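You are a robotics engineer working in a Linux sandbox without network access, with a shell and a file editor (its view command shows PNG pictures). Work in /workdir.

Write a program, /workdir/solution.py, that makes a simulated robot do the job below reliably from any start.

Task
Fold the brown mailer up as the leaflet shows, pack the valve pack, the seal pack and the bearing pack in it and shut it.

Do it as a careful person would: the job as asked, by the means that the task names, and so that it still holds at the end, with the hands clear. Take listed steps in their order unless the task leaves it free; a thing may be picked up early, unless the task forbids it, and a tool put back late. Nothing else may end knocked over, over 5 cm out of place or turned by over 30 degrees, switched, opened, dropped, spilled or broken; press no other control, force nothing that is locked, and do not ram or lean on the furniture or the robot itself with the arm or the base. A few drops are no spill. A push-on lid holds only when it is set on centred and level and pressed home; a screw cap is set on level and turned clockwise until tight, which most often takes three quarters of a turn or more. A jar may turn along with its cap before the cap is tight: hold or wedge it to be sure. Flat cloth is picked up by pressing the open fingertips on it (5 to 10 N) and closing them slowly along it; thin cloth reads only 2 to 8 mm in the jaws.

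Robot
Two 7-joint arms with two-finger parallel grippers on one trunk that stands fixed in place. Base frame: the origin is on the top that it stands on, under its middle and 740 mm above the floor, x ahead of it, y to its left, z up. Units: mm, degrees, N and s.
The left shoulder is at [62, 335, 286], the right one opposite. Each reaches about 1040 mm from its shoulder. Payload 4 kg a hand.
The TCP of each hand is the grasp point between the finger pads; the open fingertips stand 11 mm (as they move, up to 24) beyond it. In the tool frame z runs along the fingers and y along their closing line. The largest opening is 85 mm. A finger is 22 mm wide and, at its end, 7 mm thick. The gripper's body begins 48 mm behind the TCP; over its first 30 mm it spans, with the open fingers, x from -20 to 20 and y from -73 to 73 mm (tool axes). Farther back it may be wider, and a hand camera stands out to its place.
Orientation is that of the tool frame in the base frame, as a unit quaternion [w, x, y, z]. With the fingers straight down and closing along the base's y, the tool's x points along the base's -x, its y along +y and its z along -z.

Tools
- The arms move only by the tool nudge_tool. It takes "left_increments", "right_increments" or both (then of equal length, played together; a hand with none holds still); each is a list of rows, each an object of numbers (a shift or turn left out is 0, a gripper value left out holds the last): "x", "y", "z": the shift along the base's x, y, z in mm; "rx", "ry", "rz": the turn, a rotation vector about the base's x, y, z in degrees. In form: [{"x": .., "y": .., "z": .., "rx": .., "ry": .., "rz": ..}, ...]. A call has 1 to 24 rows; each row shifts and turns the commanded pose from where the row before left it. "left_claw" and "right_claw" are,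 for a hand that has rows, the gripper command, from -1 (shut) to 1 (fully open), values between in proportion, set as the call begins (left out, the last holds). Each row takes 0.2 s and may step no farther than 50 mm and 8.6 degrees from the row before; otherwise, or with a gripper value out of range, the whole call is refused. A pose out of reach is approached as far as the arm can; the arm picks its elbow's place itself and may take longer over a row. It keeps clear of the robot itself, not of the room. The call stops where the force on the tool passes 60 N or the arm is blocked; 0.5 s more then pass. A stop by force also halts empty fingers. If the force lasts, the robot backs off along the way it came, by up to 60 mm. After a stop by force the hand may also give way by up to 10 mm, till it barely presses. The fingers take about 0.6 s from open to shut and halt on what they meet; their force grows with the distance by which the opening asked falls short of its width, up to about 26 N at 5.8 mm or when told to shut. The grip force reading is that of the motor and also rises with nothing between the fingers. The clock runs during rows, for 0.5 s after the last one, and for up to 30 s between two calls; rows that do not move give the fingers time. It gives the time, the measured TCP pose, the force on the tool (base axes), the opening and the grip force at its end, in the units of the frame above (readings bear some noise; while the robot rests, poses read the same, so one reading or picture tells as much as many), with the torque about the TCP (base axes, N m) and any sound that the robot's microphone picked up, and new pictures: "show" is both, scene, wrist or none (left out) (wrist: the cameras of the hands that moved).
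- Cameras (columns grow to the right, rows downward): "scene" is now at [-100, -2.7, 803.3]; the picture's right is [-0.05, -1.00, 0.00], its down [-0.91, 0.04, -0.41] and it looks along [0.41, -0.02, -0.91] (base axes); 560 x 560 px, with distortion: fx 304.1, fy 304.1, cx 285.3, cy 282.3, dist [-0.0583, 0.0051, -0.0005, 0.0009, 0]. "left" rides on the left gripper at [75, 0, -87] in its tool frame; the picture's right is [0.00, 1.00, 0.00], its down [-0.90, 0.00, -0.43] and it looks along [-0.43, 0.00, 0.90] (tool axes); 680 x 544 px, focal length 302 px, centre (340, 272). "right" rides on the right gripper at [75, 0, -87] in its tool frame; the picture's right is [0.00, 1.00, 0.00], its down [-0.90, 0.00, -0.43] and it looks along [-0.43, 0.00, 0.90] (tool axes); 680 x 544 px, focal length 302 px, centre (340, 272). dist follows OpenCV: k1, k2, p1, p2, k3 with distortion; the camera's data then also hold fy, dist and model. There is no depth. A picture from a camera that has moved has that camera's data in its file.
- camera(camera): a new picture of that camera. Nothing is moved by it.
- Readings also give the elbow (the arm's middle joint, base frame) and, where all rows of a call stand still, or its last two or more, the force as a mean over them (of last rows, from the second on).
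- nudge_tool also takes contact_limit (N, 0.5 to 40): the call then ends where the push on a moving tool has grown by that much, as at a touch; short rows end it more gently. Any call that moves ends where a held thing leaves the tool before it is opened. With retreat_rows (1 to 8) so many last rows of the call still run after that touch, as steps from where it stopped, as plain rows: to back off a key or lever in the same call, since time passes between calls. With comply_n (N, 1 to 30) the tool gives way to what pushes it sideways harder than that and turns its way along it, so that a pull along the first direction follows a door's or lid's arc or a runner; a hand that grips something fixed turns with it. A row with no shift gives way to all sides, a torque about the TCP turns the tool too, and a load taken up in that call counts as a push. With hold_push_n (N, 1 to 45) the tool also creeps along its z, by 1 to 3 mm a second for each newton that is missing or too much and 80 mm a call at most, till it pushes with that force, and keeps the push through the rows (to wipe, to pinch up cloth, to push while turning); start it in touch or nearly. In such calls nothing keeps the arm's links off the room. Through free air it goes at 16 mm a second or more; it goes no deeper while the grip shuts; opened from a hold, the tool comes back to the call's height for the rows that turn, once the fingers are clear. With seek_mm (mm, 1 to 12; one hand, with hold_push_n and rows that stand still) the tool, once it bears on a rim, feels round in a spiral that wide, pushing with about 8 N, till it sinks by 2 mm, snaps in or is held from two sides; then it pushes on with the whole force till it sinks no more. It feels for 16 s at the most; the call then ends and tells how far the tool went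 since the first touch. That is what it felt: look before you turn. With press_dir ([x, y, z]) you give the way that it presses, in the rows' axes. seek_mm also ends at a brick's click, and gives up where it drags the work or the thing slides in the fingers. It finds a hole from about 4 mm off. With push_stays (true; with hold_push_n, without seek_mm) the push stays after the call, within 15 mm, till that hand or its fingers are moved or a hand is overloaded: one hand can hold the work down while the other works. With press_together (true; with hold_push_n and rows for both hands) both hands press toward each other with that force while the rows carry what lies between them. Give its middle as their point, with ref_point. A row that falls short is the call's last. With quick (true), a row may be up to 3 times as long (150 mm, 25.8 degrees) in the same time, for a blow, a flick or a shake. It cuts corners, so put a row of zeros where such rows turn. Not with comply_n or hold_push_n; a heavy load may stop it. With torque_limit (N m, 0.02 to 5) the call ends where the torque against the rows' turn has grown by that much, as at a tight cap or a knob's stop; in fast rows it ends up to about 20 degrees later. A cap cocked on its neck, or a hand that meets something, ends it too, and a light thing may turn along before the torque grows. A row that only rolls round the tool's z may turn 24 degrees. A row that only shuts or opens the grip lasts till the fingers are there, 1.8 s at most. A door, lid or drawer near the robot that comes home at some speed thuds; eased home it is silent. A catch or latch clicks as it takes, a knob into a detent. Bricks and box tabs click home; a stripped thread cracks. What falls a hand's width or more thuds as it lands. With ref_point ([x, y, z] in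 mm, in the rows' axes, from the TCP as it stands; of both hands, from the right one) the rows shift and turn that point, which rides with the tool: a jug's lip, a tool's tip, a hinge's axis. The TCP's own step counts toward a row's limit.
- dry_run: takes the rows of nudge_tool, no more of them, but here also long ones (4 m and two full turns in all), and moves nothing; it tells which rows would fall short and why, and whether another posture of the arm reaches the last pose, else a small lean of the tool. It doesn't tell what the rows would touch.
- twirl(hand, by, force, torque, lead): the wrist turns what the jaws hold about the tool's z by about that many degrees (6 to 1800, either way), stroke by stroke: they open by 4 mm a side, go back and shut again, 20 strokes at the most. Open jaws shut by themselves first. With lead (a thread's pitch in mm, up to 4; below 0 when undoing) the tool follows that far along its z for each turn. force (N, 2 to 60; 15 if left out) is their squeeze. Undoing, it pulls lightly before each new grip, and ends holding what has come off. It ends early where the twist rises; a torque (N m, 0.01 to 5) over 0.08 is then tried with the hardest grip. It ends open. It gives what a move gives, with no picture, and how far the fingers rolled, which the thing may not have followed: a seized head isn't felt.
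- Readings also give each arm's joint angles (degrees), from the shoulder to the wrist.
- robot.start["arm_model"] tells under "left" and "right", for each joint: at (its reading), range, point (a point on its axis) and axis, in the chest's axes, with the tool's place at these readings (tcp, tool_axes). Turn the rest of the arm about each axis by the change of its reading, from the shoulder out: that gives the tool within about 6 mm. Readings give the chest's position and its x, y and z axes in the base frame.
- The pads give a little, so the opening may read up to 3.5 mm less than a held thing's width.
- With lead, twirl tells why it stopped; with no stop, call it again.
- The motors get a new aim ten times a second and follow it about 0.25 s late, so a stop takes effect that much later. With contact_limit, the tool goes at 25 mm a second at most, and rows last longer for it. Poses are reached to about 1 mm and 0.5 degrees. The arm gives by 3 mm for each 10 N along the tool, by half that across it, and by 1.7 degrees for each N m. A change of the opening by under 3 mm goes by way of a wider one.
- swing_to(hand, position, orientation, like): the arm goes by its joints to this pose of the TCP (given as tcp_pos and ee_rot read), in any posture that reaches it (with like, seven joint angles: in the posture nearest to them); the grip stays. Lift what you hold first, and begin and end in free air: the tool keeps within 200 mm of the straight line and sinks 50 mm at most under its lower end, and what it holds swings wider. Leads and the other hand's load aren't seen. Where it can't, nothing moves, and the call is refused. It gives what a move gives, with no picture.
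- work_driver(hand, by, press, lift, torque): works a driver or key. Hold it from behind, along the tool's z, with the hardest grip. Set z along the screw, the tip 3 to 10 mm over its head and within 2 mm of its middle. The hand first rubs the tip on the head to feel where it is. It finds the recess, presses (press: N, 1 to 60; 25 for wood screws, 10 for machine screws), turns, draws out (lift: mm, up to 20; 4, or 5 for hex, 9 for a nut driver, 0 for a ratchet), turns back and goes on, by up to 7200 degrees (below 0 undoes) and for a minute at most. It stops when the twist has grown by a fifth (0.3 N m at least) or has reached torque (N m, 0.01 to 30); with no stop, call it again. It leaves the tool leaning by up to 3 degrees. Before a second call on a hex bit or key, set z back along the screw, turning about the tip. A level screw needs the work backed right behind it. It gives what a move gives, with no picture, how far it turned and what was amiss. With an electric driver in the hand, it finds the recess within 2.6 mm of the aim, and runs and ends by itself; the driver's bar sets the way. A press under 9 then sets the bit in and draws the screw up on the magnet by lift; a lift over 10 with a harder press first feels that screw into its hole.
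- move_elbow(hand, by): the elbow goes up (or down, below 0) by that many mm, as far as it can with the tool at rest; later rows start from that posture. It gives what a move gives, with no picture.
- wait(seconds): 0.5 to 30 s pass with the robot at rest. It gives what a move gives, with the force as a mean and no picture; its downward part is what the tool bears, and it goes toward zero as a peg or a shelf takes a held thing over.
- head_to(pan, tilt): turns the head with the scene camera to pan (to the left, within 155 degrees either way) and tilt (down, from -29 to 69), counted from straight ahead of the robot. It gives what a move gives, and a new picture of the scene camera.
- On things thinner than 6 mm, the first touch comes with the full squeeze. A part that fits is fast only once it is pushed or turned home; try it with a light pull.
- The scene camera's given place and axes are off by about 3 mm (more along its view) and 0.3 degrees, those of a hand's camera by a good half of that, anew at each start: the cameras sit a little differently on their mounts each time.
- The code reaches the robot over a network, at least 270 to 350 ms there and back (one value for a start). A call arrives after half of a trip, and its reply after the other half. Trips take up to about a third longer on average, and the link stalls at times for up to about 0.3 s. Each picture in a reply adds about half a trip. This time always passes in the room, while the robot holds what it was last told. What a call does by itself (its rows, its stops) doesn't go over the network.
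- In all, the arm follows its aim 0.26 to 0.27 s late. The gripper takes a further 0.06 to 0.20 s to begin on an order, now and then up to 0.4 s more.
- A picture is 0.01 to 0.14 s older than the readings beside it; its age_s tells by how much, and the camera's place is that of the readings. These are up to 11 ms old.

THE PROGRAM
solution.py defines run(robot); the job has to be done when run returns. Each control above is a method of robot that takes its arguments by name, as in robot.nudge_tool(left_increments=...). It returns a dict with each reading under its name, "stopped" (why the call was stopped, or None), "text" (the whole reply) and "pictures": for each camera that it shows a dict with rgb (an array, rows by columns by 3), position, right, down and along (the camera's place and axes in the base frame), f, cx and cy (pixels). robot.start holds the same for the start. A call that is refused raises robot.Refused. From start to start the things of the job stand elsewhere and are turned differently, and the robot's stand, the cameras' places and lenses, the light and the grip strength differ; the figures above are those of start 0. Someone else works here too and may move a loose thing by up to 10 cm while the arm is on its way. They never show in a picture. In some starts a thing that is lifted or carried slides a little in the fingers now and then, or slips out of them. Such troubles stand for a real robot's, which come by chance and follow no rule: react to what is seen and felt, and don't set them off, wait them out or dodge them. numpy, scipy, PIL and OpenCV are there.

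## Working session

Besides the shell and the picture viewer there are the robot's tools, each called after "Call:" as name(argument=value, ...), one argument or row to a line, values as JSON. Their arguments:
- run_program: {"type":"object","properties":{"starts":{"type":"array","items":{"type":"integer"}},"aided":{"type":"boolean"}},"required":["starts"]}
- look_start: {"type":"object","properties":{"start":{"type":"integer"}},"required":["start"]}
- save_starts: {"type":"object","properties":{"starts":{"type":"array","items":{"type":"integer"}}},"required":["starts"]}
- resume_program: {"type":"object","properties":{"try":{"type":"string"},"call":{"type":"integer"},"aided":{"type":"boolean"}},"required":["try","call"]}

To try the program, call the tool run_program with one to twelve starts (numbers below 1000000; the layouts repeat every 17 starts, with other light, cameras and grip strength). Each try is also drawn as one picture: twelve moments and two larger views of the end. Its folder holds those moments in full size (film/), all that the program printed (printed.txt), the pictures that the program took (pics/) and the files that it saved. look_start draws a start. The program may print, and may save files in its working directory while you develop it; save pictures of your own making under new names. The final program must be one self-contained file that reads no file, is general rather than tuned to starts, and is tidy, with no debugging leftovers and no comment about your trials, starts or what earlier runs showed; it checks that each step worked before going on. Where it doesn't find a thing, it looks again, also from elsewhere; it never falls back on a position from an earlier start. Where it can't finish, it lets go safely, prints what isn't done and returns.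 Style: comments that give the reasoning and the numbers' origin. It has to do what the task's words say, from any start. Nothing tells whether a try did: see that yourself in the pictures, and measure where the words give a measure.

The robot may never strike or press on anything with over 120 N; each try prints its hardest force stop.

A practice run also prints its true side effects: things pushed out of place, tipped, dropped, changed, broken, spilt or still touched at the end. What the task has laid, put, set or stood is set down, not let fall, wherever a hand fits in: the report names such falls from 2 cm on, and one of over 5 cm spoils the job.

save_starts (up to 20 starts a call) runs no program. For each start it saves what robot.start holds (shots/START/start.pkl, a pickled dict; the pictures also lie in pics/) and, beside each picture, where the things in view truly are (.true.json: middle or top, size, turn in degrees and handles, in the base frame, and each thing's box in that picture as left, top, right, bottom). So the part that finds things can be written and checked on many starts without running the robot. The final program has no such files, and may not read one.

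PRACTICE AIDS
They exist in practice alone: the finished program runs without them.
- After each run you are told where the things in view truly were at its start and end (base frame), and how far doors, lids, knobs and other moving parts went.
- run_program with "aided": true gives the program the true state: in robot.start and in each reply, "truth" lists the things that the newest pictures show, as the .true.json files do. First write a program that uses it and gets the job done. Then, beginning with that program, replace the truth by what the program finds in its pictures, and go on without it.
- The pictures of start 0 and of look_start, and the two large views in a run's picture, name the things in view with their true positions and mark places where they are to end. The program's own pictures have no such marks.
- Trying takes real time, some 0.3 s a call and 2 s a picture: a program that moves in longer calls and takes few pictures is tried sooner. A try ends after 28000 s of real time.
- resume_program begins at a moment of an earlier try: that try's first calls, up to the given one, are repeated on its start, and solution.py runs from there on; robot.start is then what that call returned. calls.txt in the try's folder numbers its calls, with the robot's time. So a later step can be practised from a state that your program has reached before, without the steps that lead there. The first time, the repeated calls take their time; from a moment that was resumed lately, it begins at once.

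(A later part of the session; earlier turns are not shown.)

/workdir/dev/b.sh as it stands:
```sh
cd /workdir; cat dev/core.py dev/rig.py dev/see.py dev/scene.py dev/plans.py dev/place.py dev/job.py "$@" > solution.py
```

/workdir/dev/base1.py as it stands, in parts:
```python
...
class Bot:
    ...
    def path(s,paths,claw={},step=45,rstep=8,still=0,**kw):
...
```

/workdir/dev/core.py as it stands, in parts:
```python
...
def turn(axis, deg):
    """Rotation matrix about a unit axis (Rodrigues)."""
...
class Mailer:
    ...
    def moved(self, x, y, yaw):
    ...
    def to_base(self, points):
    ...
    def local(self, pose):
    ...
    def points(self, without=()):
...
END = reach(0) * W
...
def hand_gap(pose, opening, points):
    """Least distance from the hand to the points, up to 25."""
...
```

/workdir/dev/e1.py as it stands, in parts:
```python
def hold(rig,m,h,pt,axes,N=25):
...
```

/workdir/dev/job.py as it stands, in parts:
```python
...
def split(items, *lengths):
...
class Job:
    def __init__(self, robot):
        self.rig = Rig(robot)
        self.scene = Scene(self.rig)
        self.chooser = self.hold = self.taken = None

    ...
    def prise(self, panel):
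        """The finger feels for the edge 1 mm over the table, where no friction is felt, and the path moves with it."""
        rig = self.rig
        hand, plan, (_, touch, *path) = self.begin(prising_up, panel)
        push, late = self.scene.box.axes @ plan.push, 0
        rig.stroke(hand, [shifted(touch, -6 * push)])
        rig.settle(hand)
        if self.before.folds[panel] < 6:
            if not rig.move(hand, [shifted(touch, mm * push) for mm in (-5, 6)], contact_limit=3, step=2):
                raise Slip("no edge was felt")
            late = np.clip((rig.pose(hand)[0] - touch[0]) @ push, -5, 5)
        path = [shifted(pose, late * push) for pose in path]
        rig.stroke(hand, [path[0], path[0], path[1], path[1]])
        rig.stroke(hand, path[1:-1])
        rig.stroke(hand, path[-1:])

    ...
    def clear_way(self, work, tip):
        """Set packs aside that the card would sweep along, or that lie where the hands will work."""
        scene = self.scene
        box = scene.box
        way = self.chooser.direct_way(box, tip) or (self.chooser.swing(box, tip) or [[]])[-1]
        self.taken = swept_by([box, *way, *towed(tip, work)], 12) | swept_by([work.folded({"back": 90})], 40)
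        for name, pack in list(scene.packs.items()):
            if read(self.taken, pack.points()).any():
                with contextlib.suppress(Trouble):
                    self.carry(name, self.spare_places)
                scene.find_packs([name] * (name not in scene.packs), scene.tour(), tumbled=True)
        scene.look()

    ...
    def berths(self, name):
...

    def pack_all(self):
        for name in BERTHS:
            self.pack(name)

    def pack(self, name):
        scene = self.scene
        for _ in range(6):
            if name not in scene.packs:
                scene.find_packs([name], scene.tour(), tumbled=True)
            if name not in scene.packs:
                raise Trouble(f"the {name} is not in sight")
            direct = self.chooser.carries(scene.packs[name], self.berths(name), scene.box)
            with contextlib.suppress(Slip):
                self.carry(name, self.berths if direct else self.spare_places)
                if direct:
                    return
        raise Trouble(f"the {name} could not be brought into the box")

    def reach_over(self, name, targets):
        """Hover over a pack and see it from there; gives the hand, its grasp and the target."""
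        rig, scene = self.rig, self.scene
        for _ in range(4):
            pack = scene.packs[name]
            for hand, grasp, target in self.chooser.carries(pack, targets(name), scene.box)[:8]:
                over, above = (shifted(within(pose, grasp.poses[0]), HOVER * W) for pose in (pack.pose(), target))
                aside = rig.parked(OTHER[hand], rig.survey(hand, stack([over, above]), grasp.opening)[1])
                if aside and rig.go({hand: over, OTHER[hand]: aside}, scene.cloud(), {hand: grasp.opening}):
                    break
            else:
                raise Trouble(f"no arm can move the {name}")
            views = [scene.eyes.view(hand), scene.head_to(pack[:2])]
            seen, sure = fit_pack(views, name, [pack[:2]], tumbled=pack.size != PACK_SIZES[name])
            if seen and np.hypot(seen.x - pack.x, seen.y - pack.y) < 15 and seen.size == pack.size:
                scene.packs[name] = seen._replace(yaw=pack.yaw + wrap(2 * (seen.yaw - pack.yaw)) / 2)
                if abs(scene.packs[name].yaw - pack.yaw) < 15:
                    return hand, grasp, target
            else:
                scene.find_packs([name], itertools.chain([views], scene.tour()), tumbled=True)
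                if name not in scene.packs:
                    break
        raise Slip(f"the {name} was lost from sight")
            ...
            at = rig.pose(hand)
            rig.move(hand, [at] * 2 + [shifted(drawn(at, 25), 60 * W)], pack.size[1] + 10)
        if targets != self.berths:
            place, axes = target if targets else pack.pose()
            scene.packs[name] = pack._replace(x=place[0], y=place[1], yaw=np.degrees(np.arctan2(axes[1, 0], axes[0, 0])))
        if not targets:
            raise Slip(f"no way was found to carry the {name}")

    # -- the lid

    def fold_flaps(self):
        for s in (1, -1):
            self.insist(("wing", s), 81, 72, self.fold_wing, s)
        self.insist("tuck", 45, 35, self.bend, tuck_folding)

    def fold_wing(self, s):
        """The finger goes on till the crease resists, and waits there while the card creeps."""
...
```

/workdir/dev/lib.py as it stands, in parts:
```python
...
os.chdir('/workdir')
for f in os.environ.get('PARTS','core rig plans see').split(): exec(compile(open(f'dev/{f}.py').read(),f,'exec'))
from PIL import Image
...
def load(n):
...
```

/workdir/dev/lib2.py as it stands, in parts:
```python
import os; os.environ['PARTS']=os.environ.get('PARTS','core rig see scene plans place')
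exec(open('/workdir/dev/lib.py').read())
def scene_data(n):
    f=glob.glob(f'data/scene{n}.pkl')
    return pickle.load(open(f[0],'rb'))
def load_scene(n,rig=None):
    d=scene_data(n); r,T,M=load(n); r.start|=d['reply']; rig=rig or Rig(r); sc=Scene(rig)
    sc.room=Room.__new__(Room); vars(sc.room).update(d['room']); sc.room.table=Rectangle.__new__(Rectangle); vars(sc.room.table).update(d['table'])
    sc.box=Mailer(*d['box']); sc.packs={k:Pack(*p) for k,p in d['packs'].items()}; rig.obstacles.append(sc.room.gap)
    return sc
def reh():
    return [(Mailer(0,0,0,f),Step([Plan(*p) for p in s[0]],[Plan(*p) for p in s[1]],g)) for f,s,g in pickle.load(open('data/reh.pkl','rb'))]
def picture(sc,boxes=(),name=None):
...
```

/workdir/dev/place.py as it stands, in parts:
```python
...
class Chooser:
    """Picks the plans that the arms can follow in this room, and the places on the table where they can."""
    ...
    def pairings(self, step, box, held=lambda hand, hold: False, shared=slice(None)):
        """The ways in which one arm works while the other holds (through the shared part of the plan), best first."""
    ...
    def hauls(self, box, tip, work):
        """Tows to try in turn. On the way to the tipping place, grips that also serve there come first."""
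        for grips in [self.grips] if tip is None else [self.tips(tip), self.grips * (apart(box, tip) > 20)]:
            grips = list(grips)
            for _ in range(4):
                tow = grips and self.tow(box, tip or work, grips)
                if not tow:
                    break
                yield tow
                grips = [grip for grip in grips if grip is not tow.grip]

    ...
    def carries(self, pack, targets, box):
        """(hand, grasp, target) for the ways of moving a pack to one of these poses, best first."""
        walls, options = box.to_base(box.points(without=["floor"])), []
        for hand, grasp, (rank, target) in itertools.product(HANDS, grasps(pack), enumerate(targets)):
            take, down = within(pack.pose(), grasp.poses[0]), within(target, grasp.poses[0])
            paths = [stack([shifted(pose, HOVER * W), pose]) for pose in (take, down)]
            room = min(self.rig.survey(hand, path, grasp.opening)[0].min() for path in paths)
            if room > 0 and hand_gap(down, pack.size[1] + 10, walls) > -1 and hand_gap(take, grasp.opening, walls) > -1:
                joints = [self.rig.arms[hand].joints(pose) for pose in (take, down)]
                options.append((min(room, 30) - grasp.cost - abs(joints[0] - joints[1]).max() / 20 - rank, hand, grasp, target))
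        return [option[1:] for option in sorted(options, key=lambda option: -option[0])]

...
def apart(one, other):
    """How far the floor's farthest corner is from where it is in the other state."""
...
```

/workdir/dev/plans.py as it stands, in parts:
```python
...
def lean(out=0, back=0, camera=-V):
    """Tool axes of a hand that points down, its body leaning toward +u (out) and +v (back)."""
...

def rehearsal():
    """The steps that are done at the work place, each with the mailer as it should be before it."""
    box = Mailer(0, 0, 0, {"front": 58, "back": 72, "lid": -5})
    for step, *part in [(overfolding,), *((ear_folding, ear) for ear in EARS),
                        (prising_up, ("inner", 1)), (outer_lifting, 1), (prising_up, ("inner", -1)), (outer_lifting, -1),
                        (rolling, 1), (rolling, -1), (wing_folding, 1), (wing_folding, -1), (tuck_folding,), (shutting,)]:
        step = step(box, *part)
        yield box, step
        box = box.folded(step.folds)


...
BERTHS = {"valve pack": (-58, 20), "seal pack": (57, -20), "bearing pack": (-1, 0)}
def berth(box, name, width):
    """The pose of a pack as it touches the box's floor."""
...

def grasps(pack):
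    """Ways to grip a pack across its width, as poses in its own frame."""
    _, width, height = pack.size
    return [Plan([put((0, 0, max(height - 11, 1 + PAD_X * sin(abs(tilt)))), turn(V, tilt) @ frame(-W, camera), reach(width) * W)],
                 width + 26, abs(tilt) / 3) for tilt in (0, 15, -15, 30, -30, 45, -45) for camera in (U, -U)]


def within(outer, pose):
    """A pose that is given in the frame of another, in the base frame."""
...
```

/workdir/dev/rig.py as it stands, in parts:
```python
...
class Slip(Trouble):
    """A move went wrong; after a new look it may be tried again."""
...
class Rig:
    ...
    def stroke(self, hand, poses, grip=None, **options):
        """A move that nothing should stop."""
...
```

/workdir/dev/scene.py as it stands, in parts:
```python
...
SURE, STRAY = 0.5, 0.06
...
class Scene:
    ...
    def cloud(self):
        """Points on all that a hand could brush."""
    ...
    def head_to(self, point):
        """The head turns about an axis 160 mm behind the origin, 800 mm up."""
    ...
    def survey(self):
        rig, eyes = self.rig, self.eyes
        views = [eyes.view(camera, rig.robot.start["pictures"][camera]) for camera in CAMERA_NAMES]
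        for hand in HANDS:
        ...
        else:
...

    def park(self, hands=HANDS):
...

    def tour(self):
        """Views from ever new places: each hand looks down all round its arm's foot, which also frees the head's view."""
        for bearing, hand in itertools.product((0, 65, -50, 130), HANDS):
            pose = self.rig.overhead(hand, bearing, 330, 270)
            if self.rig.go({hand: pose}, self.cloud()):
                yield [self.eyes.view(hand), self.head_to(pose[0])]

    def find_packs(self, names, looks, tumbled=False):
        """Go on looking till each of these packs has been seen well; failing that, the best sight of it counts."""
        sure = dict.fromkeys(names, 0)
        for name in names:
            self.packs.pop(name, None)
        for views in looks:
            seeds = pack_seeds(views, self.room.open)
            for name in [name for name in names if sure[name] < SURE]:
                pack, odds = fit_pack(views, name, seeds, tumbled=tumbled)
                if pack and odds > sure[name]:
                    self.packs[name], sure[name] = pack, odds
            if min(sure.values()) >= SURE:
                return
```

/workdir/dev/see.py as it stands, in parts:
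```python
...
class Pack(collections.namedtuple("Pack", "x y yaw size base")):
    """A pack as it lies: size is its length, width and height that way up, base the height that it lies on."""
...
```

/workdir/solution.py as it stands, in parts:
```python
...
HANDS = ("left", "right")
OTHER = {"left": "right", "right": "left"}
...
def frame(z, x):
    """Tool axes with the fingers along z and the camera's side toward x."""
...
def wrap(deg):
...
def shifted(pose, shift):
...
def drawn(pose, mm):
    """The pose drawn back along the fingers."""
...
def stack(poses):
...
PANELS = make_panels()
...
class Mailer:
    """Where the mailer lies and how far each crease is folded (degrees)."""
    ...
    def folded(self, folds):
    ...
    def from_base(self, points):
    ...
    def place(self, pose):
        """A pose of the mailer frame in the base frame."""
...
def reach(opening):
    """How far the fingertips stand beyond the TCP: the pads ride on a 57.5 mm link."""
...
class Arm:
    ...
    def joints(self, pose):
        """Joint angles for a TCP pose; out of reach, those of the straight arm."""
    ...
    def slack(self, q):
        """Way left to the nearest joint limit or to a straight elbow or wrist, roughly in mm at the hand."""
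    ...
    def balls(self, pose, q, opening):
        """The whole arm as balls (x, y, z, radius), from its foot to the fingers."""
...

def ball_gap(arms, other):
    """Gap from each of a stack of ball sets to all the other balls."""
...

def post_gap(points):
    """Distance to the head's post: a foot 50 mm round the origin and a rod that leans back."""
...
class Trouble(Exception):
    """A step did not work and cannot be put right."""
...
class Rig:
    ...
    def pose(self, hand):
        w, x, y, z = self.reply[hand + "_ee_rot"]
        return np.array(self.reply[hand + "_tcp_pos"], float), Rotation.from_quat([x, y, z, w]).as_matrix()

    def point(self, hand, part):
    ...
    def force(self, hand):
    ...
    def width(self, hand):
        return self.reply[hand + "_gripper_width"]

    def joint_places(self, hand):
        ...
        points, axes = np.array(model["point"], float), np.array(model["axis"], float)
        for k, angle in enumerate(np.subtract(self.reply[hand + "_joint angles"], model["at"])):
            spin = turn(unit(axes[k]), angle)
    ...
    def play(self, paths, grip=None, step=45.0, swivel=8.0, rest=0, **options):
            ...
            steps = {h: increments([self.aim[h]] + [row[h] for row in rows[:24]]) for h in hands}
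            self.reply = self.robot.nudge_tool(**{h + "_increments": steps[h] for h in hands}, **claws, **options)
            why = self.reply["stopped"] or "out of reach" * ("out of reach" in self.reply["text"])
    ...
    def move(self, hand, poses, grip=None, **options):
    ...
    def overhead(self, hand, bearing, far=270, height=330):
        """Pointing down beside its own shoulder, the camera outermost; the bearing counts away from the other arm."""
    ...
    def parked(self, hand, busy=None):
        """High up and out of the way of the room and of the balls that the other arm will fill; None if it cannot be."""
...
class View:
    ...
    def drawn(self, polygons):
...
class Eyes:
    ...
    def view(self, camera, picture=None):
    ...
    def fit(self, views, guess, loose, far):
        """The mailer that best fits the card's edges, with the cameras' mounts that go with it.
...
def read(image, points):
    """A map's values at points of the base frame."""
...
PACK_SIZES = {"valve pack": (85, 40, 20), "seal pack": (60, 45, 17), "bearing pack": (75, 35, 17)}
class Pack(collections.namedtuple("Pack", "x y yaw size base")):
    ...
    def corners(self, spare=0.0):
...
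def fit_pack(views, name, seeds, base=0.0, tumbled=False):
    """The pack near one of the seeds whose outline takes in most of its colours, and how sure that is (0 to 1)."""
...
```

```bash
cd /workdir/dev; python3 - <<'EOF'
def sub(f,a,b,n=1):
    s=open(f).read(); assert s.count(a)>=1,(f,a); open(f,'w').write(s.replace(a,b,n))
s=open('job.py').read()
a=s.index('    def pack_all(self):'); b=s.index('    # -- the lid')
s=s[:a]+'''    def pack_all(self):
        for name in BERTHS:
            self.pack(name)

    def pack(self, name):
        """A pack that no arm can both grip and set in its berth is first moved to where it can be gripped upright."""
        scene = self.scene
        for _ in range(7):
            if name not in scene.packs and not scene.search(name):
                raise Trouble(f"the {name} is not in sight")
            if stowed(scene.packs[name], scene.box):
                del scene.packs[name]
                return
            direct = self.chooser.carries(scene.packs[name], self.berths(name), scene.box)
            with contextlib.suppress(Slip):
                self.carry(name, self.berths if direct else self.spare_places)
        raise Trouble(f"the {name} could not be brought into the box")

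    def reach_over(self, name, targets):
        """Hover over a pack and see it from there; gives the hand, its grasp and the target."""
        rig, scene = self.rig, self.scene
        for _ in range(4):
            pack = scene.packs[name]
            for hand, grasp, target in self.chooser.carries(pack, targets(name), scene.box)[:8]:
                over, above = (shifted(within(pose, grasp.poses[0]), HOVER * W) for pose in (pack.pose(), target))
                aside = rig.parked(OTHER[hand], rig.survey(hand, stack([over, above]), grasp.opening)[1])
                if aside and rig.go({hand: over, OTHER[hand]: aside}, scene.cloud(), {hand: grasp.opening}):
                    break
            else:
                raise Trouble(f"no arm can move the {name}")
            seen = scene.search(name, pack)
            if not seen:
                break
            # A pack looks the same from both ends.
            spin = wrap(2 * (seen.yaw - pack.yaw)) / 2
            scene.packs[name] = seen._replace(yaw=pack.yaw + spin)
            if seen.size == pack.size and abs(spin) < 15 and np.linalg.norm(within(seen.pose(), grasp.poses[0])[0] - rig.pose(hand)[0] + HOVER * W) < 25:
                return hand, grasp, target
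        raise Slip(f"the {name} was lost from sight")

    def carry(self, name, targets):
        rig, scene = self.rig, self.scene
        hand, grasp, target = self.reach_over(name, targets)
        pack = scene.packs.pop(name)
        take = within(pack.pose(), grasp.poses[0])

        def check():
            if abs(rig.width(hand) - pack.size[1]) > 8:
                raise Slip(f"the {name} is not in the hand")

        try:
            rig.stroke(hand, [shifted(take, 28 * W)], step=30)
            rig.stroke(hand, [take], step=5, contact_limit=6)
            rig.move(hand, [take] * 2, 0)
            rig.gripping.add(hand)
            rig.laden.add(hand)
            check()
            rig.stroke(hand, [shifted(take, HOVER * W)], step=30)
            check()
            if not rig.go({hand: shifted(within(target, grasp.poses[0]), HOVER * W)}, scene.cloud()):
                target = pack.pose()
            elif targets == self.berths:
                target = berth(scene.look(), name, pack.size[1])
            down = within(target, grasp.poses[0])
            rig.stroke(hand, [shifted(down, 68 * W)])
            check()
        finally:
            self.set_down(hand, pack.size[1])
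        # Where it was set down as planned, it need not be looked for.
        if self.set_at is not None and abs(self.set_at - down[0][2]) < 22:
            (x, y, _), axes = target
            scene.packs[name] = pack._replace(x=x, y=y, yaw=np.degrees(np.arctan2(axes[1, 0], axes[0, 0])))

    def set_down(self, hand, width):
        """Lower what the hand holds till it bears on something, open a little and rise."""
        rig = self.rig
        self.set_at = None
        if hand in rig.laden and rig.width(hand) > 12:
            rig.move(hand, [shifted(rig.aim[hand], -(rig.point(hand, reach(width) * W)[2] - 2) * W)], step=5, contact_limit=3)
            self.set_at = rig.pose(hand)[0][2] if rig.width(hand) > 12 else None
        rig.gripping.discard(hand)
        rig.laden.discard(hand)
        at = rig.pose(hand)
        rig.move(hand, [at] * 2 + [shifted(drawn(at, 25), 60 * W)], width + 10)

'''+s[b:]
s=s.replace('''                scene.find_packs([name] * (name not in scene.packs), scene.tour(), tumbled=True)
''','''                if name not in scene.packs:
                    scene.search(name)
''')
s=s.replace('self.chooser = self.hold = self.taken = None','self.chooser = self.hold = self.taken = self.before = self.set_at = None')
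open('job.py','w').write(s)
sub('plans.py','def grasps(pack):','''def stowed(pack, box):
    """Whether a pack lies in the box, clear of where the wings and the tuck flap go down."""
    u, v, _ = box.from_base(pack.corners()).T
    return abs(u).max() < 90 and -54 < v.min() and v.max() < 70


def grasps(pack):''')
s=open('scene.py').read()
a=s.index('    def tour(self)')
s=s[:a]+'''    def tour(self):
        """Views from ever new places: each hand looks into the box, if that stands, and down all round its arm's foot."""
        places = [(hand, self.rig.overhead(hand, bearing, 330, 270)) for bearing in (0, 65, -50, 130) for hand in HANDS]
        if self.box.folds["top", 1] > 75:
            inside = [(hand, self.box.place(((0, 0, 130), frame(-W, side)))) for hand in HANDS for side in (U, -U, -V)]
            places.insert(0, max(inside, key=lambda item: self.rig.survey(item[0], stack(item[1:]), 85)[0][0]))
        for hand, pose in places:
            if self.rig.go({hand: pose}, self.cloud()):
                yield [self.eyes.view(hand), self.head_to(pose[0])]

    def search(self, name, last=None):
        """A pack, looked for from where the hands are and then from elsewhere; it may have been moved or have tumbled."""
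        rig = self.rig
        near = last[:2] if last else min((rig.pose(hand)[0] for hand in HANDS), key=lambda place: place[2])
        views = [*map(self.eyes.view, HANDS), self.head_to(near)]
        pack, odds = fit_pack(views, name, [last[:2]], tumbled=last.size != PACK_SIZES[name]) if last else (None, 0)
        if odds > SURE:
            self.packs[name] = pack
        else:
            self.find_packs([name], itertools.chain([views], self.tour()), tumbled=True)
        return self.packs.get(name)

'''+s[s.index('    def find_packs'):]
open('scene.py','w').write(s)
EOF
cat > dbg.py <<'EOF'


# ---- development helpers (not part of the final program)
import pickle, time, traceback
np.set_printoptions(precision=1,suppress=True,linewidth=250)
MOCK=globals().get('MOCK',False)
OVERRIDE=globals().get('OVERRIDE',True)
NAMES={'front wall':'front','back wall':'back','lid':'lid','tuck flap':'tuck'}
for _s,_n in ((1,'right'),(-1,'left')):
    for _a,_b in (('front ear','front ear'),('back ear','back ear'),('outer wall','outer'),('wall top','top'),('inner wall','inner'),('lid wing','wing')): NAMES[f'{_n} {_a}']=(_b,_s)
def short(n): return n if isinstance(n,str) else ''.join(w[0] for w in n[0].split())+'+-'[n[1]<0]
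class D: log=None; truth={}; fresh=set(); job=None; looks=[]; calls=0; brief=[]; seen={}; replies=[]
def say(*a,brief=False):
    line=' '.join(map(str,a))
    if D.log: D.log.write(line+'\n'); D.log.flush()
    if brief: D.brief.append(line)
def now(): return f"[{D.calls} {D.job.rig.reply['time_s']:.0f}s]"
class Rec:
    def __init__(s,r): s.r=r; s.start=r.start; s.Refused=r.Refused; s.note(r.start)
    def note(s,x):
        if x.get('pictures'):
            for t in x.get('truth') or []:
                n=t['name'].replace('brown mailer ',''); D.truth[n]=t; D.fresh.add(n)
    def __getattr__(s,n):
        def f(**k):
            x=getattr(s.r,n)(**k); D.calls+=1; s.note(x)
            if not MOCK: D.replies.append((D.calls,n,k,{a:({c:{i:j for i,j in p.items() if i!='rgb'} for c,p in b.items()} if a=='pictures' and b else b) for a,b in x.items() if a!='arm_model'}))
            return x
        return f
def true_box(old):
    m=D.truth.get('brown mailer') if 'brown mailer' in D.fresh else None
    folds={NAMES[n]:t['now'] for n,t in D.truth.items() if n in NAMES and n in D.fresh}
    return (Mailer(*m['centre'][:2],m['yaw'],old.folds|folds) if m else old.folded(folds)),folds,m
def pack_box(b): return (b.x,b.y,b.yaw,dict(b.folds))
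def tilt_of(p):
    a=p[1]; c=a[:,0]; return f"lean({np.degrees(np.arctan2(-a[0,2],-a[2,2])):.0f},{np.degrees(np.arcsin(np.clip(-a[1,2],-1,1))):.0f},{'+-'[int(c[np.abs(c[:2]).argmax()]<0)]}{'uv'[np.abs(c[:2]).argmax()]})@{(p[0]+a@END).round()}"
def wrapm(cls,name):
    def deco(f):
        old=getattr(cls,name); setattr(cls,name,lambda s,*a,**k: f(old,s,*a,**k))
    return deco
FITS=[]
@wrapm(Eyes,'fit')
def _(old,s,*a,**k):
    f=old(s,*a,**k); FITS.append(f); return f
@wrapm(Scene,'look')
def _(old,s,*a,**k):
    if MOCK: return old(s,*a,**k)
    D.fresh=set(); del FITS[:]; c=D.calls; t=time.process_time()
    rec=dict(call=c,guess=pack_box(s.box),doubts=dict(s.doubts),mounts=s.eyes.mounts,doubt=s.eyes.doubt,levels=dict(s.eyes.levels))
    g=s.box; box=old(s,*a,**k); fit=next((f for f in FITS if f.box is box),FITS[-1]); T,folds,m=true_box(box)
    rec|=dict(fit=pack_box(box),true=pack_box(T),known=list(folds),floor=bool(m)); D.looks.append(rec)
    line=f"  look{now()} ({box.x:.0f},{box.y:.0f},{box.yaw:.0f}) shift {apart(g,box):.0f} edges {fit.edges} stray {fit.stray:.3f} n{len(FITS)} cpu {time.process_time()-t:.1f}"
    ch={n:a for n,a in box.folds.items() if abs(a-D.seen.get(n,0))>2.5 or rec['doubts'].get(n,0)>7}; D.seen|=ch
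    line+=' '+' '.join(f"{short(n)}={a:.0f}"+(f"~{fit.spread[n]:.0f}" if fit.spread.get(n,0)>2.5 else '') for n,a in ch.items())
    if D.truth:
        bad={n:a for n,a in folds.items() if abs(a-box.folds[n])>3.5}
        line+=(f" | err {apart(T,box):.1f}"+(f" tilt {m['tilt']:.0f}" if m['tilt']>2 else '') if m else ' | nofloor')+''.join(f" {short(n)}:{box.folds[n]:.0f}/{a:.0f}" for n,a in bad.items())
        if OVERRIDE:
            big={n:a for n,a in bad.items() if abs(a-box.folds[n])>9 and n[0]!='top' or n[0]=='top' and abs(a-box.folds[n])>25}
            if big or apart(T,box)>7:
                s.box=box=T.folded({n:0 for n in PANELS if n not in s.doubts and abs(T.folds[n])<6}); line+=' OVERRIDE'; D.brief.append(f'OVR{D.calls}')
    say(line); return box
@wrapm(Rig,'play')
def _(old,s,paths,*a,**k):
    r=old(s,paths,*a,**k); m=D.job.scene.box
    if m and not MOCK:
        extra=[l[:90] for l in s.reply['text'].split('\n') if any(w in l for w in ('sound','hear','click','reach','itself','crack'))]+[str(s.reply['stopped'])[:110]]*bool(s.reply['stopped'])
        say('   ',now(),*[f"{h[0]}{m.from_base(s.point(h,(0,0,reach(s.opening[h])))).round()} F{s.force(h)@m.axes} w{s.width(h)}" for h in paths],*extra)
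    return r
@wrapm(Job,'approach')
def _(old,s,step):
    try: w=old(s,step)
    except Trouble as e:
        say('  approach failed:',e,len(step.plans),len(step.holds),[(round(p.score),p.hand) for p in s.chooser.pairings(step,s.scene.box)][:8]); raise
    say(f"  way{now()} {w.score:.0f}",w.hand,tilt_of(w.plan.poses[0]),'hold',tilt_of(w.hold.poses[-1])); return w
@wrapm(Chooser,'places')
def _(old,s,box):
    t=time.process_time(); w,p=old(s,box); say('places',*[np.round([b.x,b.y,b.yaw]) for b in (box,w,p)],'cpu',round(time.process_time()-t)); return w,p
def pack_line(s,name):
    p=s.packs.get(name); t=D.truth.get(name) if name in D.fresh else None
    return f"{name} {p and np.round(p[:3])} {p and p.size} true {t and np.round([*t['centre'],t['yaw']])}"
@wrapm(Scene,'search')
def _(old,s,name,*a):
    D.fresh=set(); c=D.calls; r=old(s,name,*a); say('  search',now(),D.calls-c,pack_line(s,name)); return r
@wrapm(Scene,'survey')
def _(old,s):
    old(s)
    for n in PACK_SIZES: say(' ',pack_line(s,n))
    if not MOCK: pickle.dump(dict(table=vars(s.room.table),room={k:v for k,v in vars(s.room).items() if k!='table'},box=(s.box.x,s.box.y,s.box.yaw),packs={n:tuple(p) for n,p in s.packs.items()},reply={k:v for k,v in s.rig.reply.items() if k!='pictures'}),open('scene.pkl','wb'))
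def action(name):
    @wrapm(Job,name)
    def _(old,s,*a):
        label=' '.join([name]+[getattr(x,'__name__',None) or (short(x) if isinstance(x,(str,tuple)) and name not in('drag','tip_floor') else str(x) if isinstance(x,int) else '') for x in a]).strip()
        say(label,now()); D.brief.append(label.replace(' pack','').replace(' ','_'))
        try: return old(s,*a)
        except Trouble as e: say('  !!',type(e).__name__,e,now()); D.brief.append(f'!!({str(e)[:50]})@{D.calls}'); raise
for _n in 'swing prise haul drag tip_floor overfold fold_ear bend roll carry fold_wing shut'.split(): action(_n)
_run=run
_init=Job.__init__
def _keep(s,r): _init(s,r); D.job=s
Job.__init__=_keep
def run(robot):
    D.log=open(globals().get('LOG','log.txt'),'w'); t=time.process_time()
    try: _run(Rec(robot))
    except Exception: say(traceback.format_exc()); print(traceback.format_exc()[-900:])
    finally:
        if not MOCK: pickle.dump(dict(looks=D.looks,replies=D.replies,start={k:v for k,v in robot.start.items() if k!='pictures'}),open('log.pkl','wb'))
        print(' '.join(D.brief[-globals().get('TAIL',8):]),now(),'cpu',round(time.process_time()-t))
EOF
cat > mock.py <<'EOF'
# offline stand-in for the robot: kinematics only; vision is stubbed
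import os, pickle, json, numpy as np
from scipy.spatial.transform import Rotation
os.chdir('/workdir')
class Mock:
    class Refused(Exception): pass
    def __init__(s,n,ns):
        s.ns=ns; s.start=pickle.load(open(f'/workdir/shots/{n}/start.pkl','rb')); s.t=0; s.calls=0
        s.d=pickle.load(open(f'data/scene{n}.pkl','rb')); s.start|=s.d['reply']; s.start.pop('truth',None)
        s.arms={h:ns['Arm'](s.start,h) for h in ('left','right')}
        s.P={}; s.w={'left':85,'right':85}
        for h in s.arms:
            w,x,y,z=s.start[h+'_ee_rot']; s.P[h]=(np.array(s.start[h+'_tcp_pos']),Rotation.from_quat([x,y,z,w]).as_matrix())
    def reply(s,stopped=None):
        r=dict(s.start); r['stopped']=stopped; r['text']='click click'; r['time_s']=s.t; s.calls+=1; r['pictures']={}
        for h,(p,R) in s.P.items():
            x,y,z,w=Rotation.from_matrix(R).as_quat(); r[h+'_tcp_pos']=list(p); r[h+'_ee_rot']=[w,x,y,z]; r[h+'_gripper_width']=max(s.w[h],3)
            r[h+'_joint angles']=list(s.arms[h].joints(s.P[h]))
        return r
    def nudge_tool(s,**k):
        n=0; worst={}
        for h in s.P:
            if h+'_claw' in k: s.w[h]=(k[h+'_claw']+1)*42.5
            n=max(n,len(k.get(h+'_increments',[])))
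        assert 1<=n<=24
        stop=None
        if k.get('contact_limit',9)<4: n=max(1,int(n*(.6 if n<10 else .93))); stop='touch'
        for i in range(n):
            B={}
            for h in s.P:
                if h+'_increments' in k:
                    r=k[h+'_increments'][i]; d=np.array([r.get(a,0) for a in ('x','y','z','rx','ry','rz')])
                    assert np.linalg.norm(d[:3])<=50 and np.linalg.norm(d[3:])<=8.6
                    s.P[h]=(s.P[h][0]+d[:3],Rotation.from_rotvec(d[3:],degrees=True).as_matrix()@s.P[h][1])
                j=s.arms[h].joints(s.P[h])
                sl=s.arms[h].slack(j)
                if sl<0: worst[h]=min(worst.get(h,(99,)),(round(sl),str(j.round())))
                B[h]=s.arms[h].balls(s.P[h],j,s.w[h])
                g=(s.ns['post_gap'](B[h][6:,:3])-B[h][6:,3]).min()
                if g<0: worst[h+' post']=min(worst.get(h+' post',(99,)),(round(g),))
            g=s.ns['ball_gap'](*B.values())
            if g<0: worst['arms']=min(worst.get('arms',(99,)),(round(g),))
        s.t+=n*.2+.9
        if worst: s.ns['say']('!! MOCK call',s.calls,worst,brief=True)
        return s.reply(stop)
    def wait(s,seconds): s.t+=seconds; return s.reply()
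def build(n,log):
    src=''.join(open(f'dev/{f}.py').read() for f in 'core rig see scene plans place job'.split())
    ns={'MOCK':True,'LOG':log,'TAIL':99}; exec(compile(src,'solution.py','exec'),ns); m=Mock(n,ns); S=ns['Scene']; d=m.d
    def survey(sc):
        sc.room=ns['Room'].__new__(ns['Room']); vars(sc.room).update(d['room']); sc.room.table=ns['Rectangle'].__new__(ns['Rectangle']); vars(sc.room.table).update(d['table'])
        sc.box=ns['Mailer'](*d['box']); sc.packs={k:ns['Pack'](*p) for k,p in d['packs'].items()}; sc.rig.obstacles.append(sc.room.gap); sc.park()
    def look(sc): m.t+=2.5; return sc.box
    def search(sc,name,last=None): m.t+=2.5; return last
    S.survey,S.look,S.search=survey,look,search
    R=ns['Rig']; w=R.width; J=ns['Job']; c=J.carry; held=[0]
    def carry(j,name,t): held[0]=j.scene.packs[name].size[1]; return c(j,name,t)
    J.carry=carry; R.width=lambda r,h: held[0] if h in r.laden else w(r,h)
    if os.path.exists('data/reh.pkl') and not os.environ.get('FRESH'):
        ns['rehearsal']=lambda:[(ns['Mailer'](0,0,0,f),ns['Step']([ns['Plan'](*p) for p in s[0]],[ns['Plan'](*p) for p in s[1]],g)) for f,s,g in pickle.load(open('data/reh.pkl','rb'))]
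    exec(compile(open('dev/dbg.py').read(),'dbg.py','exec'),ns)
    return ns,m
if __name__=='__main__':
    import sys
    os.makedirs('mock',exist_ok=True)
    for n in sys.argv[1:]:
        ns,m=build(int(n),f'mock/{n}.txt'); print('start',n,end=': '); ns['run'](m)
EOF
cat > mkreh.py <<'EOF'
exec(open('/workdir/dev/lib2.py').read())
t=time.time(); R=[(b.folds,([tuple(p) for p in s.plans],[tuple(p) for p in s.holds]),s.folds) for b,s in rehearsal()]
pickle.dump(R,open('data/reh.pkl','wb')); print([(len(r[1][0]),len(r[1][1])) for r in R],time.time()-t)
EOF
cd /workdir; export OMP_NUM_THREADS=1 OPENBLAS_NUM_THREADS=1; python3 dev/mkreh.py; time python3 dev/mock.py 12; cat mock/12.txt | cut -c1-160 | head -70
```

```text
[(160, 120), (23, 128), (94, 126), (23, 107), (94, 105), (10, 105), (8, 105), (10, 86), (8, 86), (6, 6), (6, 36), (72, 50), (72, 50), (36, 8), (36, 8)] 20.705546855926514
start 12: Traceback (most recent call last):
  File "dbg.py", line 104, in run
    try: _run(Rec(robot))
         ~~~~^^^^^^^^^^^^
  File "solution.py", line 2384, in run
  File "solution.py", line 2065, in raise_long_walls
  File "solution.py", line 2038, in attempt
  File "dbg.py", line 39, in <lambda>
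    old=getattr(cls,name); setattr(cls,name,lambda s,*a,**k: f(old,s,*a,**k))
                                                             ~^^^^^^^^^^^^^^
  File "dbg.py", line 95, in _
    try: return old(s,*a)
                ~~~^^^^^^
  File "solution.py", line 2101, in haul
  File "solution.py", line 1866, in hauls
TypeError: can't multiply sequence by non-int of type 'numpy.bool'

prise_front haul [9 28s] cpu 13
  valve pack [ 279. -392.  102.] (85, 40, 20) true None
  seal pack [ 171. -310.  112.] (60, 45, 17) true None
  bearing pack [ 71. 183.  96.] (75, 35, 17) true None
places [265. -62. 105.] [345   0  90] [390.  -0.  90.] cpu 3
prise front [1 4s]
  way[2 11s] 17 right lean(-15,-0,-v)@[  37. -148.   15.] hold lean(-0,12,+u)@[30. 52.  6.]
haul [9 28s]
Traceback (most recent call last):
  File "dbg.py", line 104, in run
    try: _run(Rec(robot))
         ~~~~^^^^^^^^^^^^
  File "solution.py", line 2384, in run
  File "solution.py", line 2065, in raise_long_walls
  File "solution.py", line 2038, in attempt
  File "dbg.py", line 39, in <lambda>
    old=getattr(cls,name); setattr(cls,name,lambda s,*a,**k: f(old,s,*a,**k))
                                                             ~^^^^^^^^^^^^^^
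  File "dbg.py", line 95, in _
    try: return old(s,*a)
                ~~~^^^^^^
  File "solution.py", line 2101, in haul
  File "solution.py", line 1866, in hauls
TypeError: can't multiply sequence by non-int of type 'numpy.bool'

real	0m13.403s
user	0m12.387s
sys	0m1.008s
```

```bash
cd /workdir; sed -i 's/self.grips \* (apart(box, tip) > 20)\]/self.grips if apart(box, tip) > 20 else []]/' dev/place.py; export OMP_NUM_THREADS=1 OPENBLAS_NUM_THREADS=1; (timeout 560 python3 -u dev/mock.py 12 0 1 2 3 4 5 6 > mock/a.out 2>&1 &) ; timeout 560 python3 -u dev/mock.py 7 8 9 10 11 13 14 15 16 > mock/b.out 2>&1; sleep 5; cat mock/a.out mock/b.out | sed 's/fold_ear_be+ fold_ear_fe+ fold_ear_be- fold_ear_fe-/EARS/; s/prise_i+ bend_outer_lifting_1 prise_i- bend_outer_lifting_-1/SIDES/; s/fold_wing_1 fold_wing_-1 bend_tuck_folding/FLAPS/' | cut -c1-700
```

```text
start 12: Stopped: no arm can move the seal pack. Not done: pack the three packs; fold the lid's wings and tuck flap; shut the lid.
prise_front haul drag tip_floor drag overfold EARS SIDES roll_1 roll_-1 carry_valve_berths carry_seal_spare_places !!(no arm can move the seal pack)@126 [127 381s] cpu 44
start 0: Stopped: the seal pack could not be brought into the box. Not done: pack the three packs; fold the lid's wings and tuck flap; shut the lid.
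carry_seal_spare_places prise_front haul drag tip_floor drag overfold EARS SIDES roll_1 roll_-1 carry_valve_berths carry_seal_spare_places carry_seal_spare_places carry_seal_spare_places carry_seal_spare_places carry_seal_spare_places carry_seal_spare_places carry_seal_spare_places [200 528s] cpu 53
start 1: Stopped: the seal pack could not be brought into the box. Not done: pack the three packs; fold the lid's wings and tuck flap; shut the lid.
carry_valve_spare_places prise_front haul drag tip_floor drag overfold EARS SIDES roll_1 roll_-1 carry_valve_berths carry_seal_spare_places carry_seal_spare_places carry_seal_spare_places carry_seal_spare_places carry_seal_spare_places carry_seal_spare_places carry_seal_spare_places [205 555s] cpu 55
start 2: Stopped: no arm can move the seal pack. Not done: pack the three packs; fold the lid's wings and tuck flap; shut the lid.
prise_front haul drag tip_floor drag overfold EARS SIDES roll_1 roll_-1 carry_valve_berths carry_seal_spare_places !!(no arm can move the seal pack)@129 [130 395s] cpu 43
start 3: Stopped: the valve pack could not be brought into the box. Not done: pack the three packs; fold the lid's wings and tuck flap; shut the lid.
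carry_valve_spare_places carry_seal_spare_places prise_front haul drag tip_floor drag overfold EARS SIDES roll_1 roll_-1 carry_valve_spare_places carry_valve_spare_places carry_valve_spare_places carry_valve_spare_places carry_valve_spare_places carry_valve_spare_places carry_valve_spare_places [209 579s] cpu 69
start 4: Stopped: no arm can move the valve pack. Not done: pack the three packs; fold the lid's wings and tuck flap; shut the lid.
prise_front haul drag tip_floor drag overfold EARS SIDES roll_1 roll_-1 carry_valve_berths !!(no arm can move the valve pack)@117 [119 361s] cpu 41
start 5: carry_valve_spare_places carry_seal_spare_places carry_bearing_spare_places prise_front haul drag haul drag tip_floor drag overfold EARS SIDES roll_1 roll_-1 carry_valve_berths carry_seal_berths carry_bearing_berths FLAPS shut [216 662s] cpu 83
start 6: Stopped: the valve pack could not be brought into the box. Not done: pack the three packs; fold the lid's wings and tuck flap; shut the lid.
carry_valve_spare_places carry_seal_spare_places swing prise_front haul drag tip_floor !!(the other hand cannot leave the lid)@48 !!(the other hand cannot leave the lid)@48 haul drag overfold EARS SIDES roll_1 roll_-1 carry_valve_spare_places carry_valve_spare_places carry_valve_spare_places carry_valve_spare_places carry_valve_spare_places carry_valve_spare_places carry_valve_spare_places [213 591s] cpu 149
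start 7: Stopped: the valve pack could not be brought into the box. Not done: pack the three packs; fold the lid's wings and tuck flap; shut the lid.
carry_valve_spare_places carry_seal_spare_places carry_bearing_spare_places prise_front haul drag tip_floor drag overfold EARS SIDES roll_1 roll_-1 carry_valve_spare_places carry_valve_spare_places carry_valve_spare_places carry_valve_spare_places carry_valve_spare_places carry_valve_spare_places carry_valve_spare_places [213 574s] cpu 59
start 8: Stopped: the valve pack could not be brought into the box. Not done: pack the three packs; fold the lid's wings and tuck flap; shut the lid.
prise_front haul drag tip_floor drag overfold EARS SIDES roll_1 roll_-1 carry_valve_spare_places carry_valve_spare_places carry_valve_spare_places carry_valve_spare_places carry_valve_spare_places carry_valve_spare_places carry_valve_spare_places [182 483s] cpu 51
start 9: Stopped: no arm can move the seal pack. Not done: pack the three packs; fold the lid's wings and tuck flap; shut the lid.
carry_bearing_spare_places prise_front haul drag tip_floor drag overfold EARS SIDES roll_1 roll_-1 carry_valve_berths carry_seal_spare_places !!(no arm can move the seal pack)@138 [139 415s] cpu 48
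start 10: Stopped: the seal pack could not be brought into the box. Not done: pack the three packs; fold the lid's wings and tuck flap; shut the lid.
carry_valve_spare_places carry_seal_spare_places swing prise_front haul drag tip_floor !!(the other hand cannot leave the lid)@49 !!(the other hand cannot leave the lid)@49 haul drag overfold EARS SIDES roll_1 roll_-1 carry_valve_berths carry_seal_spare_places carry_seal_spare_places carry_seal_spare_places carry_seal_spare_places carry_seal_spare_places carry_seal_spare_places carry_seal_spare_places [223 614s] cpu 79
start 11: Stopped: the valve pack could not be brought into the box. Not done: pack the three packs; fold the lid's wings and tuck flap; shut the lid.
carry_bearing_spare_places prise_front haul drag tip_floor drag overfold EARS SIDES roll_1 roll_-1 carry_valve_spare_places carry_valve_spare_places carry_valve_spare_places carry_valve_spare_places carry_valve_spare_places carry_valve_spare_places carry_valve_spare_places [195 526s] cpu 52
start 13: carry_seal_spare_places carry_bearing_spare_places prise_front haul drag tip_floor drag overfold EARS SIDES roll_1 roll_-1 carry_valve_berths carry_seal_berths carry_bearing_berths FLAPS shut [201 636s] cpu 70
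start 14: prise_front haul drag tip_floor drag overfold EARS SIDES roll_1 roll_-1 carry_valve_berths carry_seal_berths carry_bearing_berths FLAPS shut [182 564s] cpu 53
start 15: Stopped: the seal pack could not be brought into the box. Not done: pack the three packs; fold the lid's wings and tuck flap; shut the lid.
carry_valve_spare_places carry_seal_spare_places prise_front haul drag tip_floor drag overfold EARS SIDES roll_1 roll_-1 carry_valve_berths carry_seal_spare_places carry_seal_spare_places carry_seal_spare_places carry_seal_spare_places carry_seal_spare_places carry_seal_spare_places carry_seal_spare_places [217 598s] cpu 77
start 16: Stopped: the bearing pack could not be brought into the box. Not done: pack the three packs; fold the lid's wings and tuck flap; shut the lid.
carry_bearing_spare_places prise_front haul drag tip_floor drag overfold EARS SIDES roll_1 roll_-1 carry_valve_berths carry_seal_berths carry_bearing_spare_places carry_bearing_spare_places carry_bearing_spare_places carry_bearing_spare_places carry_bearing_spare_places carry_bearing_spare_places carry_bearing_spare_places [215 602s] cpu 57
```

```bash
cd /workdir; cat > dev/p1.py <<'EOF'
exec(open('/workdir/dev/lib2.py').read())
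box=reh()[11][0].moved(345,0,90); print({k:v for k,v in box.folds.items() if v})
sc=load_scene(0); rig=sc.rig; walls=box.to_base(box.points(without=["floor"]))
for name,size in PACK_SIZES.items():
    pack=Pack(0,0,0,size,0); T=berth(box,name,size[1])
    for g in grasps(pack):
        down=within(T,g.poses[0]); p=stack([shifted(down,85*W),down])
        if (box.axes.T@down[1])[1,0]<0: print(name,round(g.cost*3),(box.axes.T@down[1])[:,2].round(2),[round(rig.survey(h,p,g.opening)[0].min()) for h in HANDS],round(hand_gap(down,size[1]+10,walls),1),round(hand_gap(down,size[1],walls),1))
EOF
python3 dev/p1.py
```

```text
{'front': 90, 'back': 90, 'lid': -5, ('front ear', 1): 90, ('back ear', 1): 90, ('outer', 1): 90, ('top', 1): 90.0, ('inner', 1): 90.0, ('front ear', -1): 90, ('back ear', -1): 90, ('outer', -1): 90, ('top', -1): 90.0, ('inner', -1): 90.0}
valve pack 0 [-0.34  0.   -0.94] [30, 137] 14.1 16.5
valve pack 15 [-0.33 -0.26 -0.91] [-100, 109] -25.4 -25.4
valve pack 15 [-0.33  0.26 -0.91] [98, 118] 11.7 12.7
valve pack 30 [-0.3  -0.5  -0.81] [-100, 87] -28.1 -28.1
valve pack 30 [-0.3   0.5  -0.81] [122, 78] -0.9 -0.9
valve pack 45 [-0.24 -0.71 -0.66] [10, 45] -19.8 -19.8
valve pack 45 [-0.24  0.71 -0.66] [83, 37] -15.8 -15.8
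seal pack 0 [ 0.34  0.   -0.94] [136, 29] 11.2 14.1
seal pack 15 [ 0.33 -0.26 -0.91] [108, -100] -25.9 -25.9
seal pack 15 [ 0.33  0.26 -0.91] [119, 97] 9.3 10.3
seal pack 30 [ 0.3  -0.5  -0.81] [87, -100] -28.0 -28.0
seal pack 30 [ 0.3   0.5  -0.81] [78, 122] -1.5 -1.5
seal pack 45 [ 0.24 -0.71 -0.66] [46, 10] -19.9 -19.9
seal pack 45 [ 0.24  0.71 -0.66] [37, 83] -15.7 -15.7
bearing pack 0 [ 0.  0. -1.] [73, 72] 16.9 16.9
bearing pack 15 [-0.   -0.26 -0.97] [37, 37] -22.5 -22.5
bearing pack 15 [ 0.    0.26 -0.97] [127, 127] 25.0 25.0
bearing pack 30 [-0.   -0.5  -0.87] [35, 35] -28.3 -28.3
bearing pack 30 [ 0.    0.5  -0.87] [109, 109] 7.5 7.5
bearing pack 45 [-0.   -0.71 -0.71] [-1, -2] -19.8 -19.8
bearing pack 45 [ 0.    0.71 -0.71] [63, 64] -11.2 -11.2
```

```bash
cd /workdir; grep -n "" mock/0.txt | tail -22 | cut -c1-200; cat > dev/p2.py <<'EOF'
exec(open('/workdir/dev/lib2.py').read())
box=reh()[11][0].moved(345,0,90)
for n in range(17):
  sc=load_scene(n); rig=sc.rig; ch=Chooser(rig,sc.room) if n==0 else ch; ch.rig,ch.room=rig,sc.room
  print(n,end=' ')
  for name,pack in sc.packs.items():
    c=ch.carries(pack,[berth(box,name,pack.size[1])],box)
    print(name[:4],np.round(pack[:3]).astype(int),len(c),end='; ')
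  print()
EOF
python3 dev/p2.py
```

```text
29:bend outer_lifting -1 [91 285s]
30:  way[93 293s] 15 right lean(-32,-30,-v)@[-216.  -25.   62.] hold lean(-0,22,-u)@[ 70. -10.   7.]
31:roll 1 [100 311s]
32:  way[103 321s] 24 left lean(45,-8,-v)@[209.  -8.  77.] hold lean(-0,-0,+u)@[-89.   0.  47.]
33:roll -1 [115 346s]
34:  way[117 354s] 25 right lean(-45,-8,-v)@[-209.   -8.   77.] hold lean(-0,-0,+u)@[ 70. -10.   4.]
35:carry valve pack berths [126 375s]
36:  search [128 381s] 0 valve pack [ 293. -363.  155.] (85, 40, 20) true None
37:carry seal pack spare_places [136 403s]
38:  search [137 406s] 0 seal pack [ 348. -500.  -31.] (60, 45, 17) true None
39:carry seal pack spare_places [145 422s]
40:  search [146 423s] 0 seal pack [ 348. -500.  -31.] (60, 45, 17) true None
41:carry seal pack spare_places [154 440s]
42:  search [155 441s] 0 seal pack [ 348. -500.  -31.] (60, 45, 17) true None
43:carry seal pack spare_places [163 457s]
44:  search [164 458s] 0 seal pack [ 348. -500.  -31.] (60, 45, 17) true None
45:carry seal pack spare_places [172 474s]
46:  search [173 475s] 0 seal pack [ 348. -500.  -31.] (60, 45, 17) true None
47:carry seal pack spare_places [181 491s]
48:  search [182 492s] 0 seal pack [ 348. -500.  -31.] (60, 45, 17) true None
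49:carry seal pack spare_places [190 508s]
50:  search [191 509s] 0 seal pack [ 348. -500.  -31.] (60, 45, 17) true None
0 valv [ 293 -363  155] 3; seal [ 110 -218   10] 0; bear [165 317 117] 3; 
1 valv [ 309 -262  146] 6; seal [ 125 -248    9] 0; bear [223 463 136] 1; 
2 valv [ 275 -342  157] 3; seal [  17 -231  101] 0; bear [164 263   0] 0; 
3 valv [212 -64 -27] 5; seal [130  57 163] 5; bear [ 66 654  28] 4; 
4 valv [ 142 -209   19] 1; seal [ 203 -359   62] 1; bear [215 423  64] 2; 
5 valv [507 625  94] 0; seal [573 382  88] 2; bear [ 89 159   2] 2; 
6 valv [ 92 212  97] 2; seal [376  52  -9] 0; bear [ 249 -430   32] 0; 
7 valv [ 143 -158   -3] 3; seal [ 271 -176  134] 1; bear [247 392  44] 2; 
8 valv [ 287 -348   65] 0; seal [  51 -210    0] 0; bear [320 339 134] 9; 
9 valv [ 289 -363  142] 4; seal [ 184 -382   93] 0; bear [291 244 -39] 5; 
10 valv [ 43 184 -47] 3; seal [245 156 175] 0; bear [ 254 -447  -15] 0; 
11 valv [ 247 -588  -51] 0; seal [  -7 -600  140] 2; bear [121 103 162] 5; 
12 valv [ 279 -392  102] 4; seal [ 171 -310  112] 0; bear [ 71 183  96] 3; 
13 valv [ 528  603 -179] 1; seal [533 455 157] 2; bear [167 127 -71] 2; 
14 valv [ 237 -383  180] 2; seal [ 339 -372  -25] 3; bear [117 215  73] 6; 
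15 valv [  64 -148  146] 3; seal [ 316 -118   -1] 0; bear [224 497 122] 1; 
16 valv [ 200 -694   46] 5; seal [  29 -637   75] 2; bear [257  51  77] 0; 
```

```bash
cd /workdir/dev; python3 - <<'EOF'
def sub(f,a,b,n=1):
    s=open(f).read(); assert s.count(a)>=1,(f,a); open(f,'w').write(s.replace(a,b,n))
sub('place.py','''        for hand, grasp, (rank, target) in itertools.product(HANDS, grasps(pack), enumerate(targets)):
''','''        targets = [(rank, (place, axes @ turn(W, spin))) for rank, (place, axes) in enumerate(targets) for spin in (0, 180)]
        for hand, grasp, (rank, target) in itertools.product(HANDS, grasps(pack), targets):
''')
sub('job.py','''                target = berth(scene.look(), name, pack.size[1])
''','''                berth_in_box = scene.box.local(target)
                target = scene.look().place(berth_in_box)
''')
EOF
cd ..; python3 dev/p2.py; grep -n "tip_floor" -B3 -A6 mock/6.txt | cut -c1-200 | head -30
```

```text
0 valv [ 293 -363  155] 4; seal [ 110 -218   10] 3; bear [165 317 117] 3; 
1 valv [ 309 -262  146] 10; seal [ 125 -248    9] 1; bear [223 463 136] 2; 
2 valv [ 275 -342  157] 4; seal [  17 -231  101] 1; bear [164 263   0] 6; 
3 valv [212 -64 -27] 5; seal [130  57 163] 10; bear [ 66 654  28] 9; 
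4 valv [ 142 -209   19] 3; seal [ 203 -359   62] 4; bear [215 423  64] 5; 
5 valv [507 625  94] 0; seal [573 382  88] 4; bear [ 89 159   2] 4; 
6 valv [ 92 212  97] 2; seal [376  52  -9] 0; bear [ 249 -430   32] 4; 
7 valv [ 143 -158   -3] 4; seal [ 271 -176  134] 1; bear [247 392  44] 5; 
8 valv [ 287 -348   65] 6; seal [  51 -210    0] 0; bear [320 339 134] 10; 
9 valv [ 289 -363  142] 6; seal [ 184 -382   93] 0; bear [291 244 -39] 14; 
10 valv [ 43 184 -47] 9; seal [245 156 175] 1; bear [ 254 -447  -15] 3; 
11 valv [ 247 -588  -51] 3; seal [  -7 -600  140] 4; bear [121 103 162] 8; 
12 valv [ 279 -392  102] 6; seal [ 171 -310  112] 0; bear [ 71 183  96] 3; 
13 valv [ 528  603 -179] 2; seal [533 455 157] 4; bear [167 127 -71] 4; 
14 valv [ 237 -383  180] 2; seal [ 339 -372  -25] 5; bear [117 215  73] 6; 
15 valv [  64 -148  146] 7; seal [ 316 -118   -1] 2; bear [224 497 122] 5; 
16 valv [ 200 -694   46] 10; seal [  29 -637   75] 3; bear [257  51  77] 0; 
12-  way[29 99s] 13 left lean(-15,-0,+v)@[ -23. -148.   15.] hold lean(22,-0,+v)@[-30.  52.   7.]
13-haul [36 116s]
14-drag [40 129s]
15:tip_floor [42 136s]
16-  !! Slip the other hand cannot leave the lid [48 155s]
17-  !! Slip the other hand cannot leave the lid [48 155s]
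18-haul [49 157s]
19-drag [55 182s]
20-overfold [59 194s]
21-  way[61 206s] 10 right lean(-0,-10,+v)@[ -70. -128.   31.] hold lean(-0,-0,-v)@[75. 15.  4.]
```

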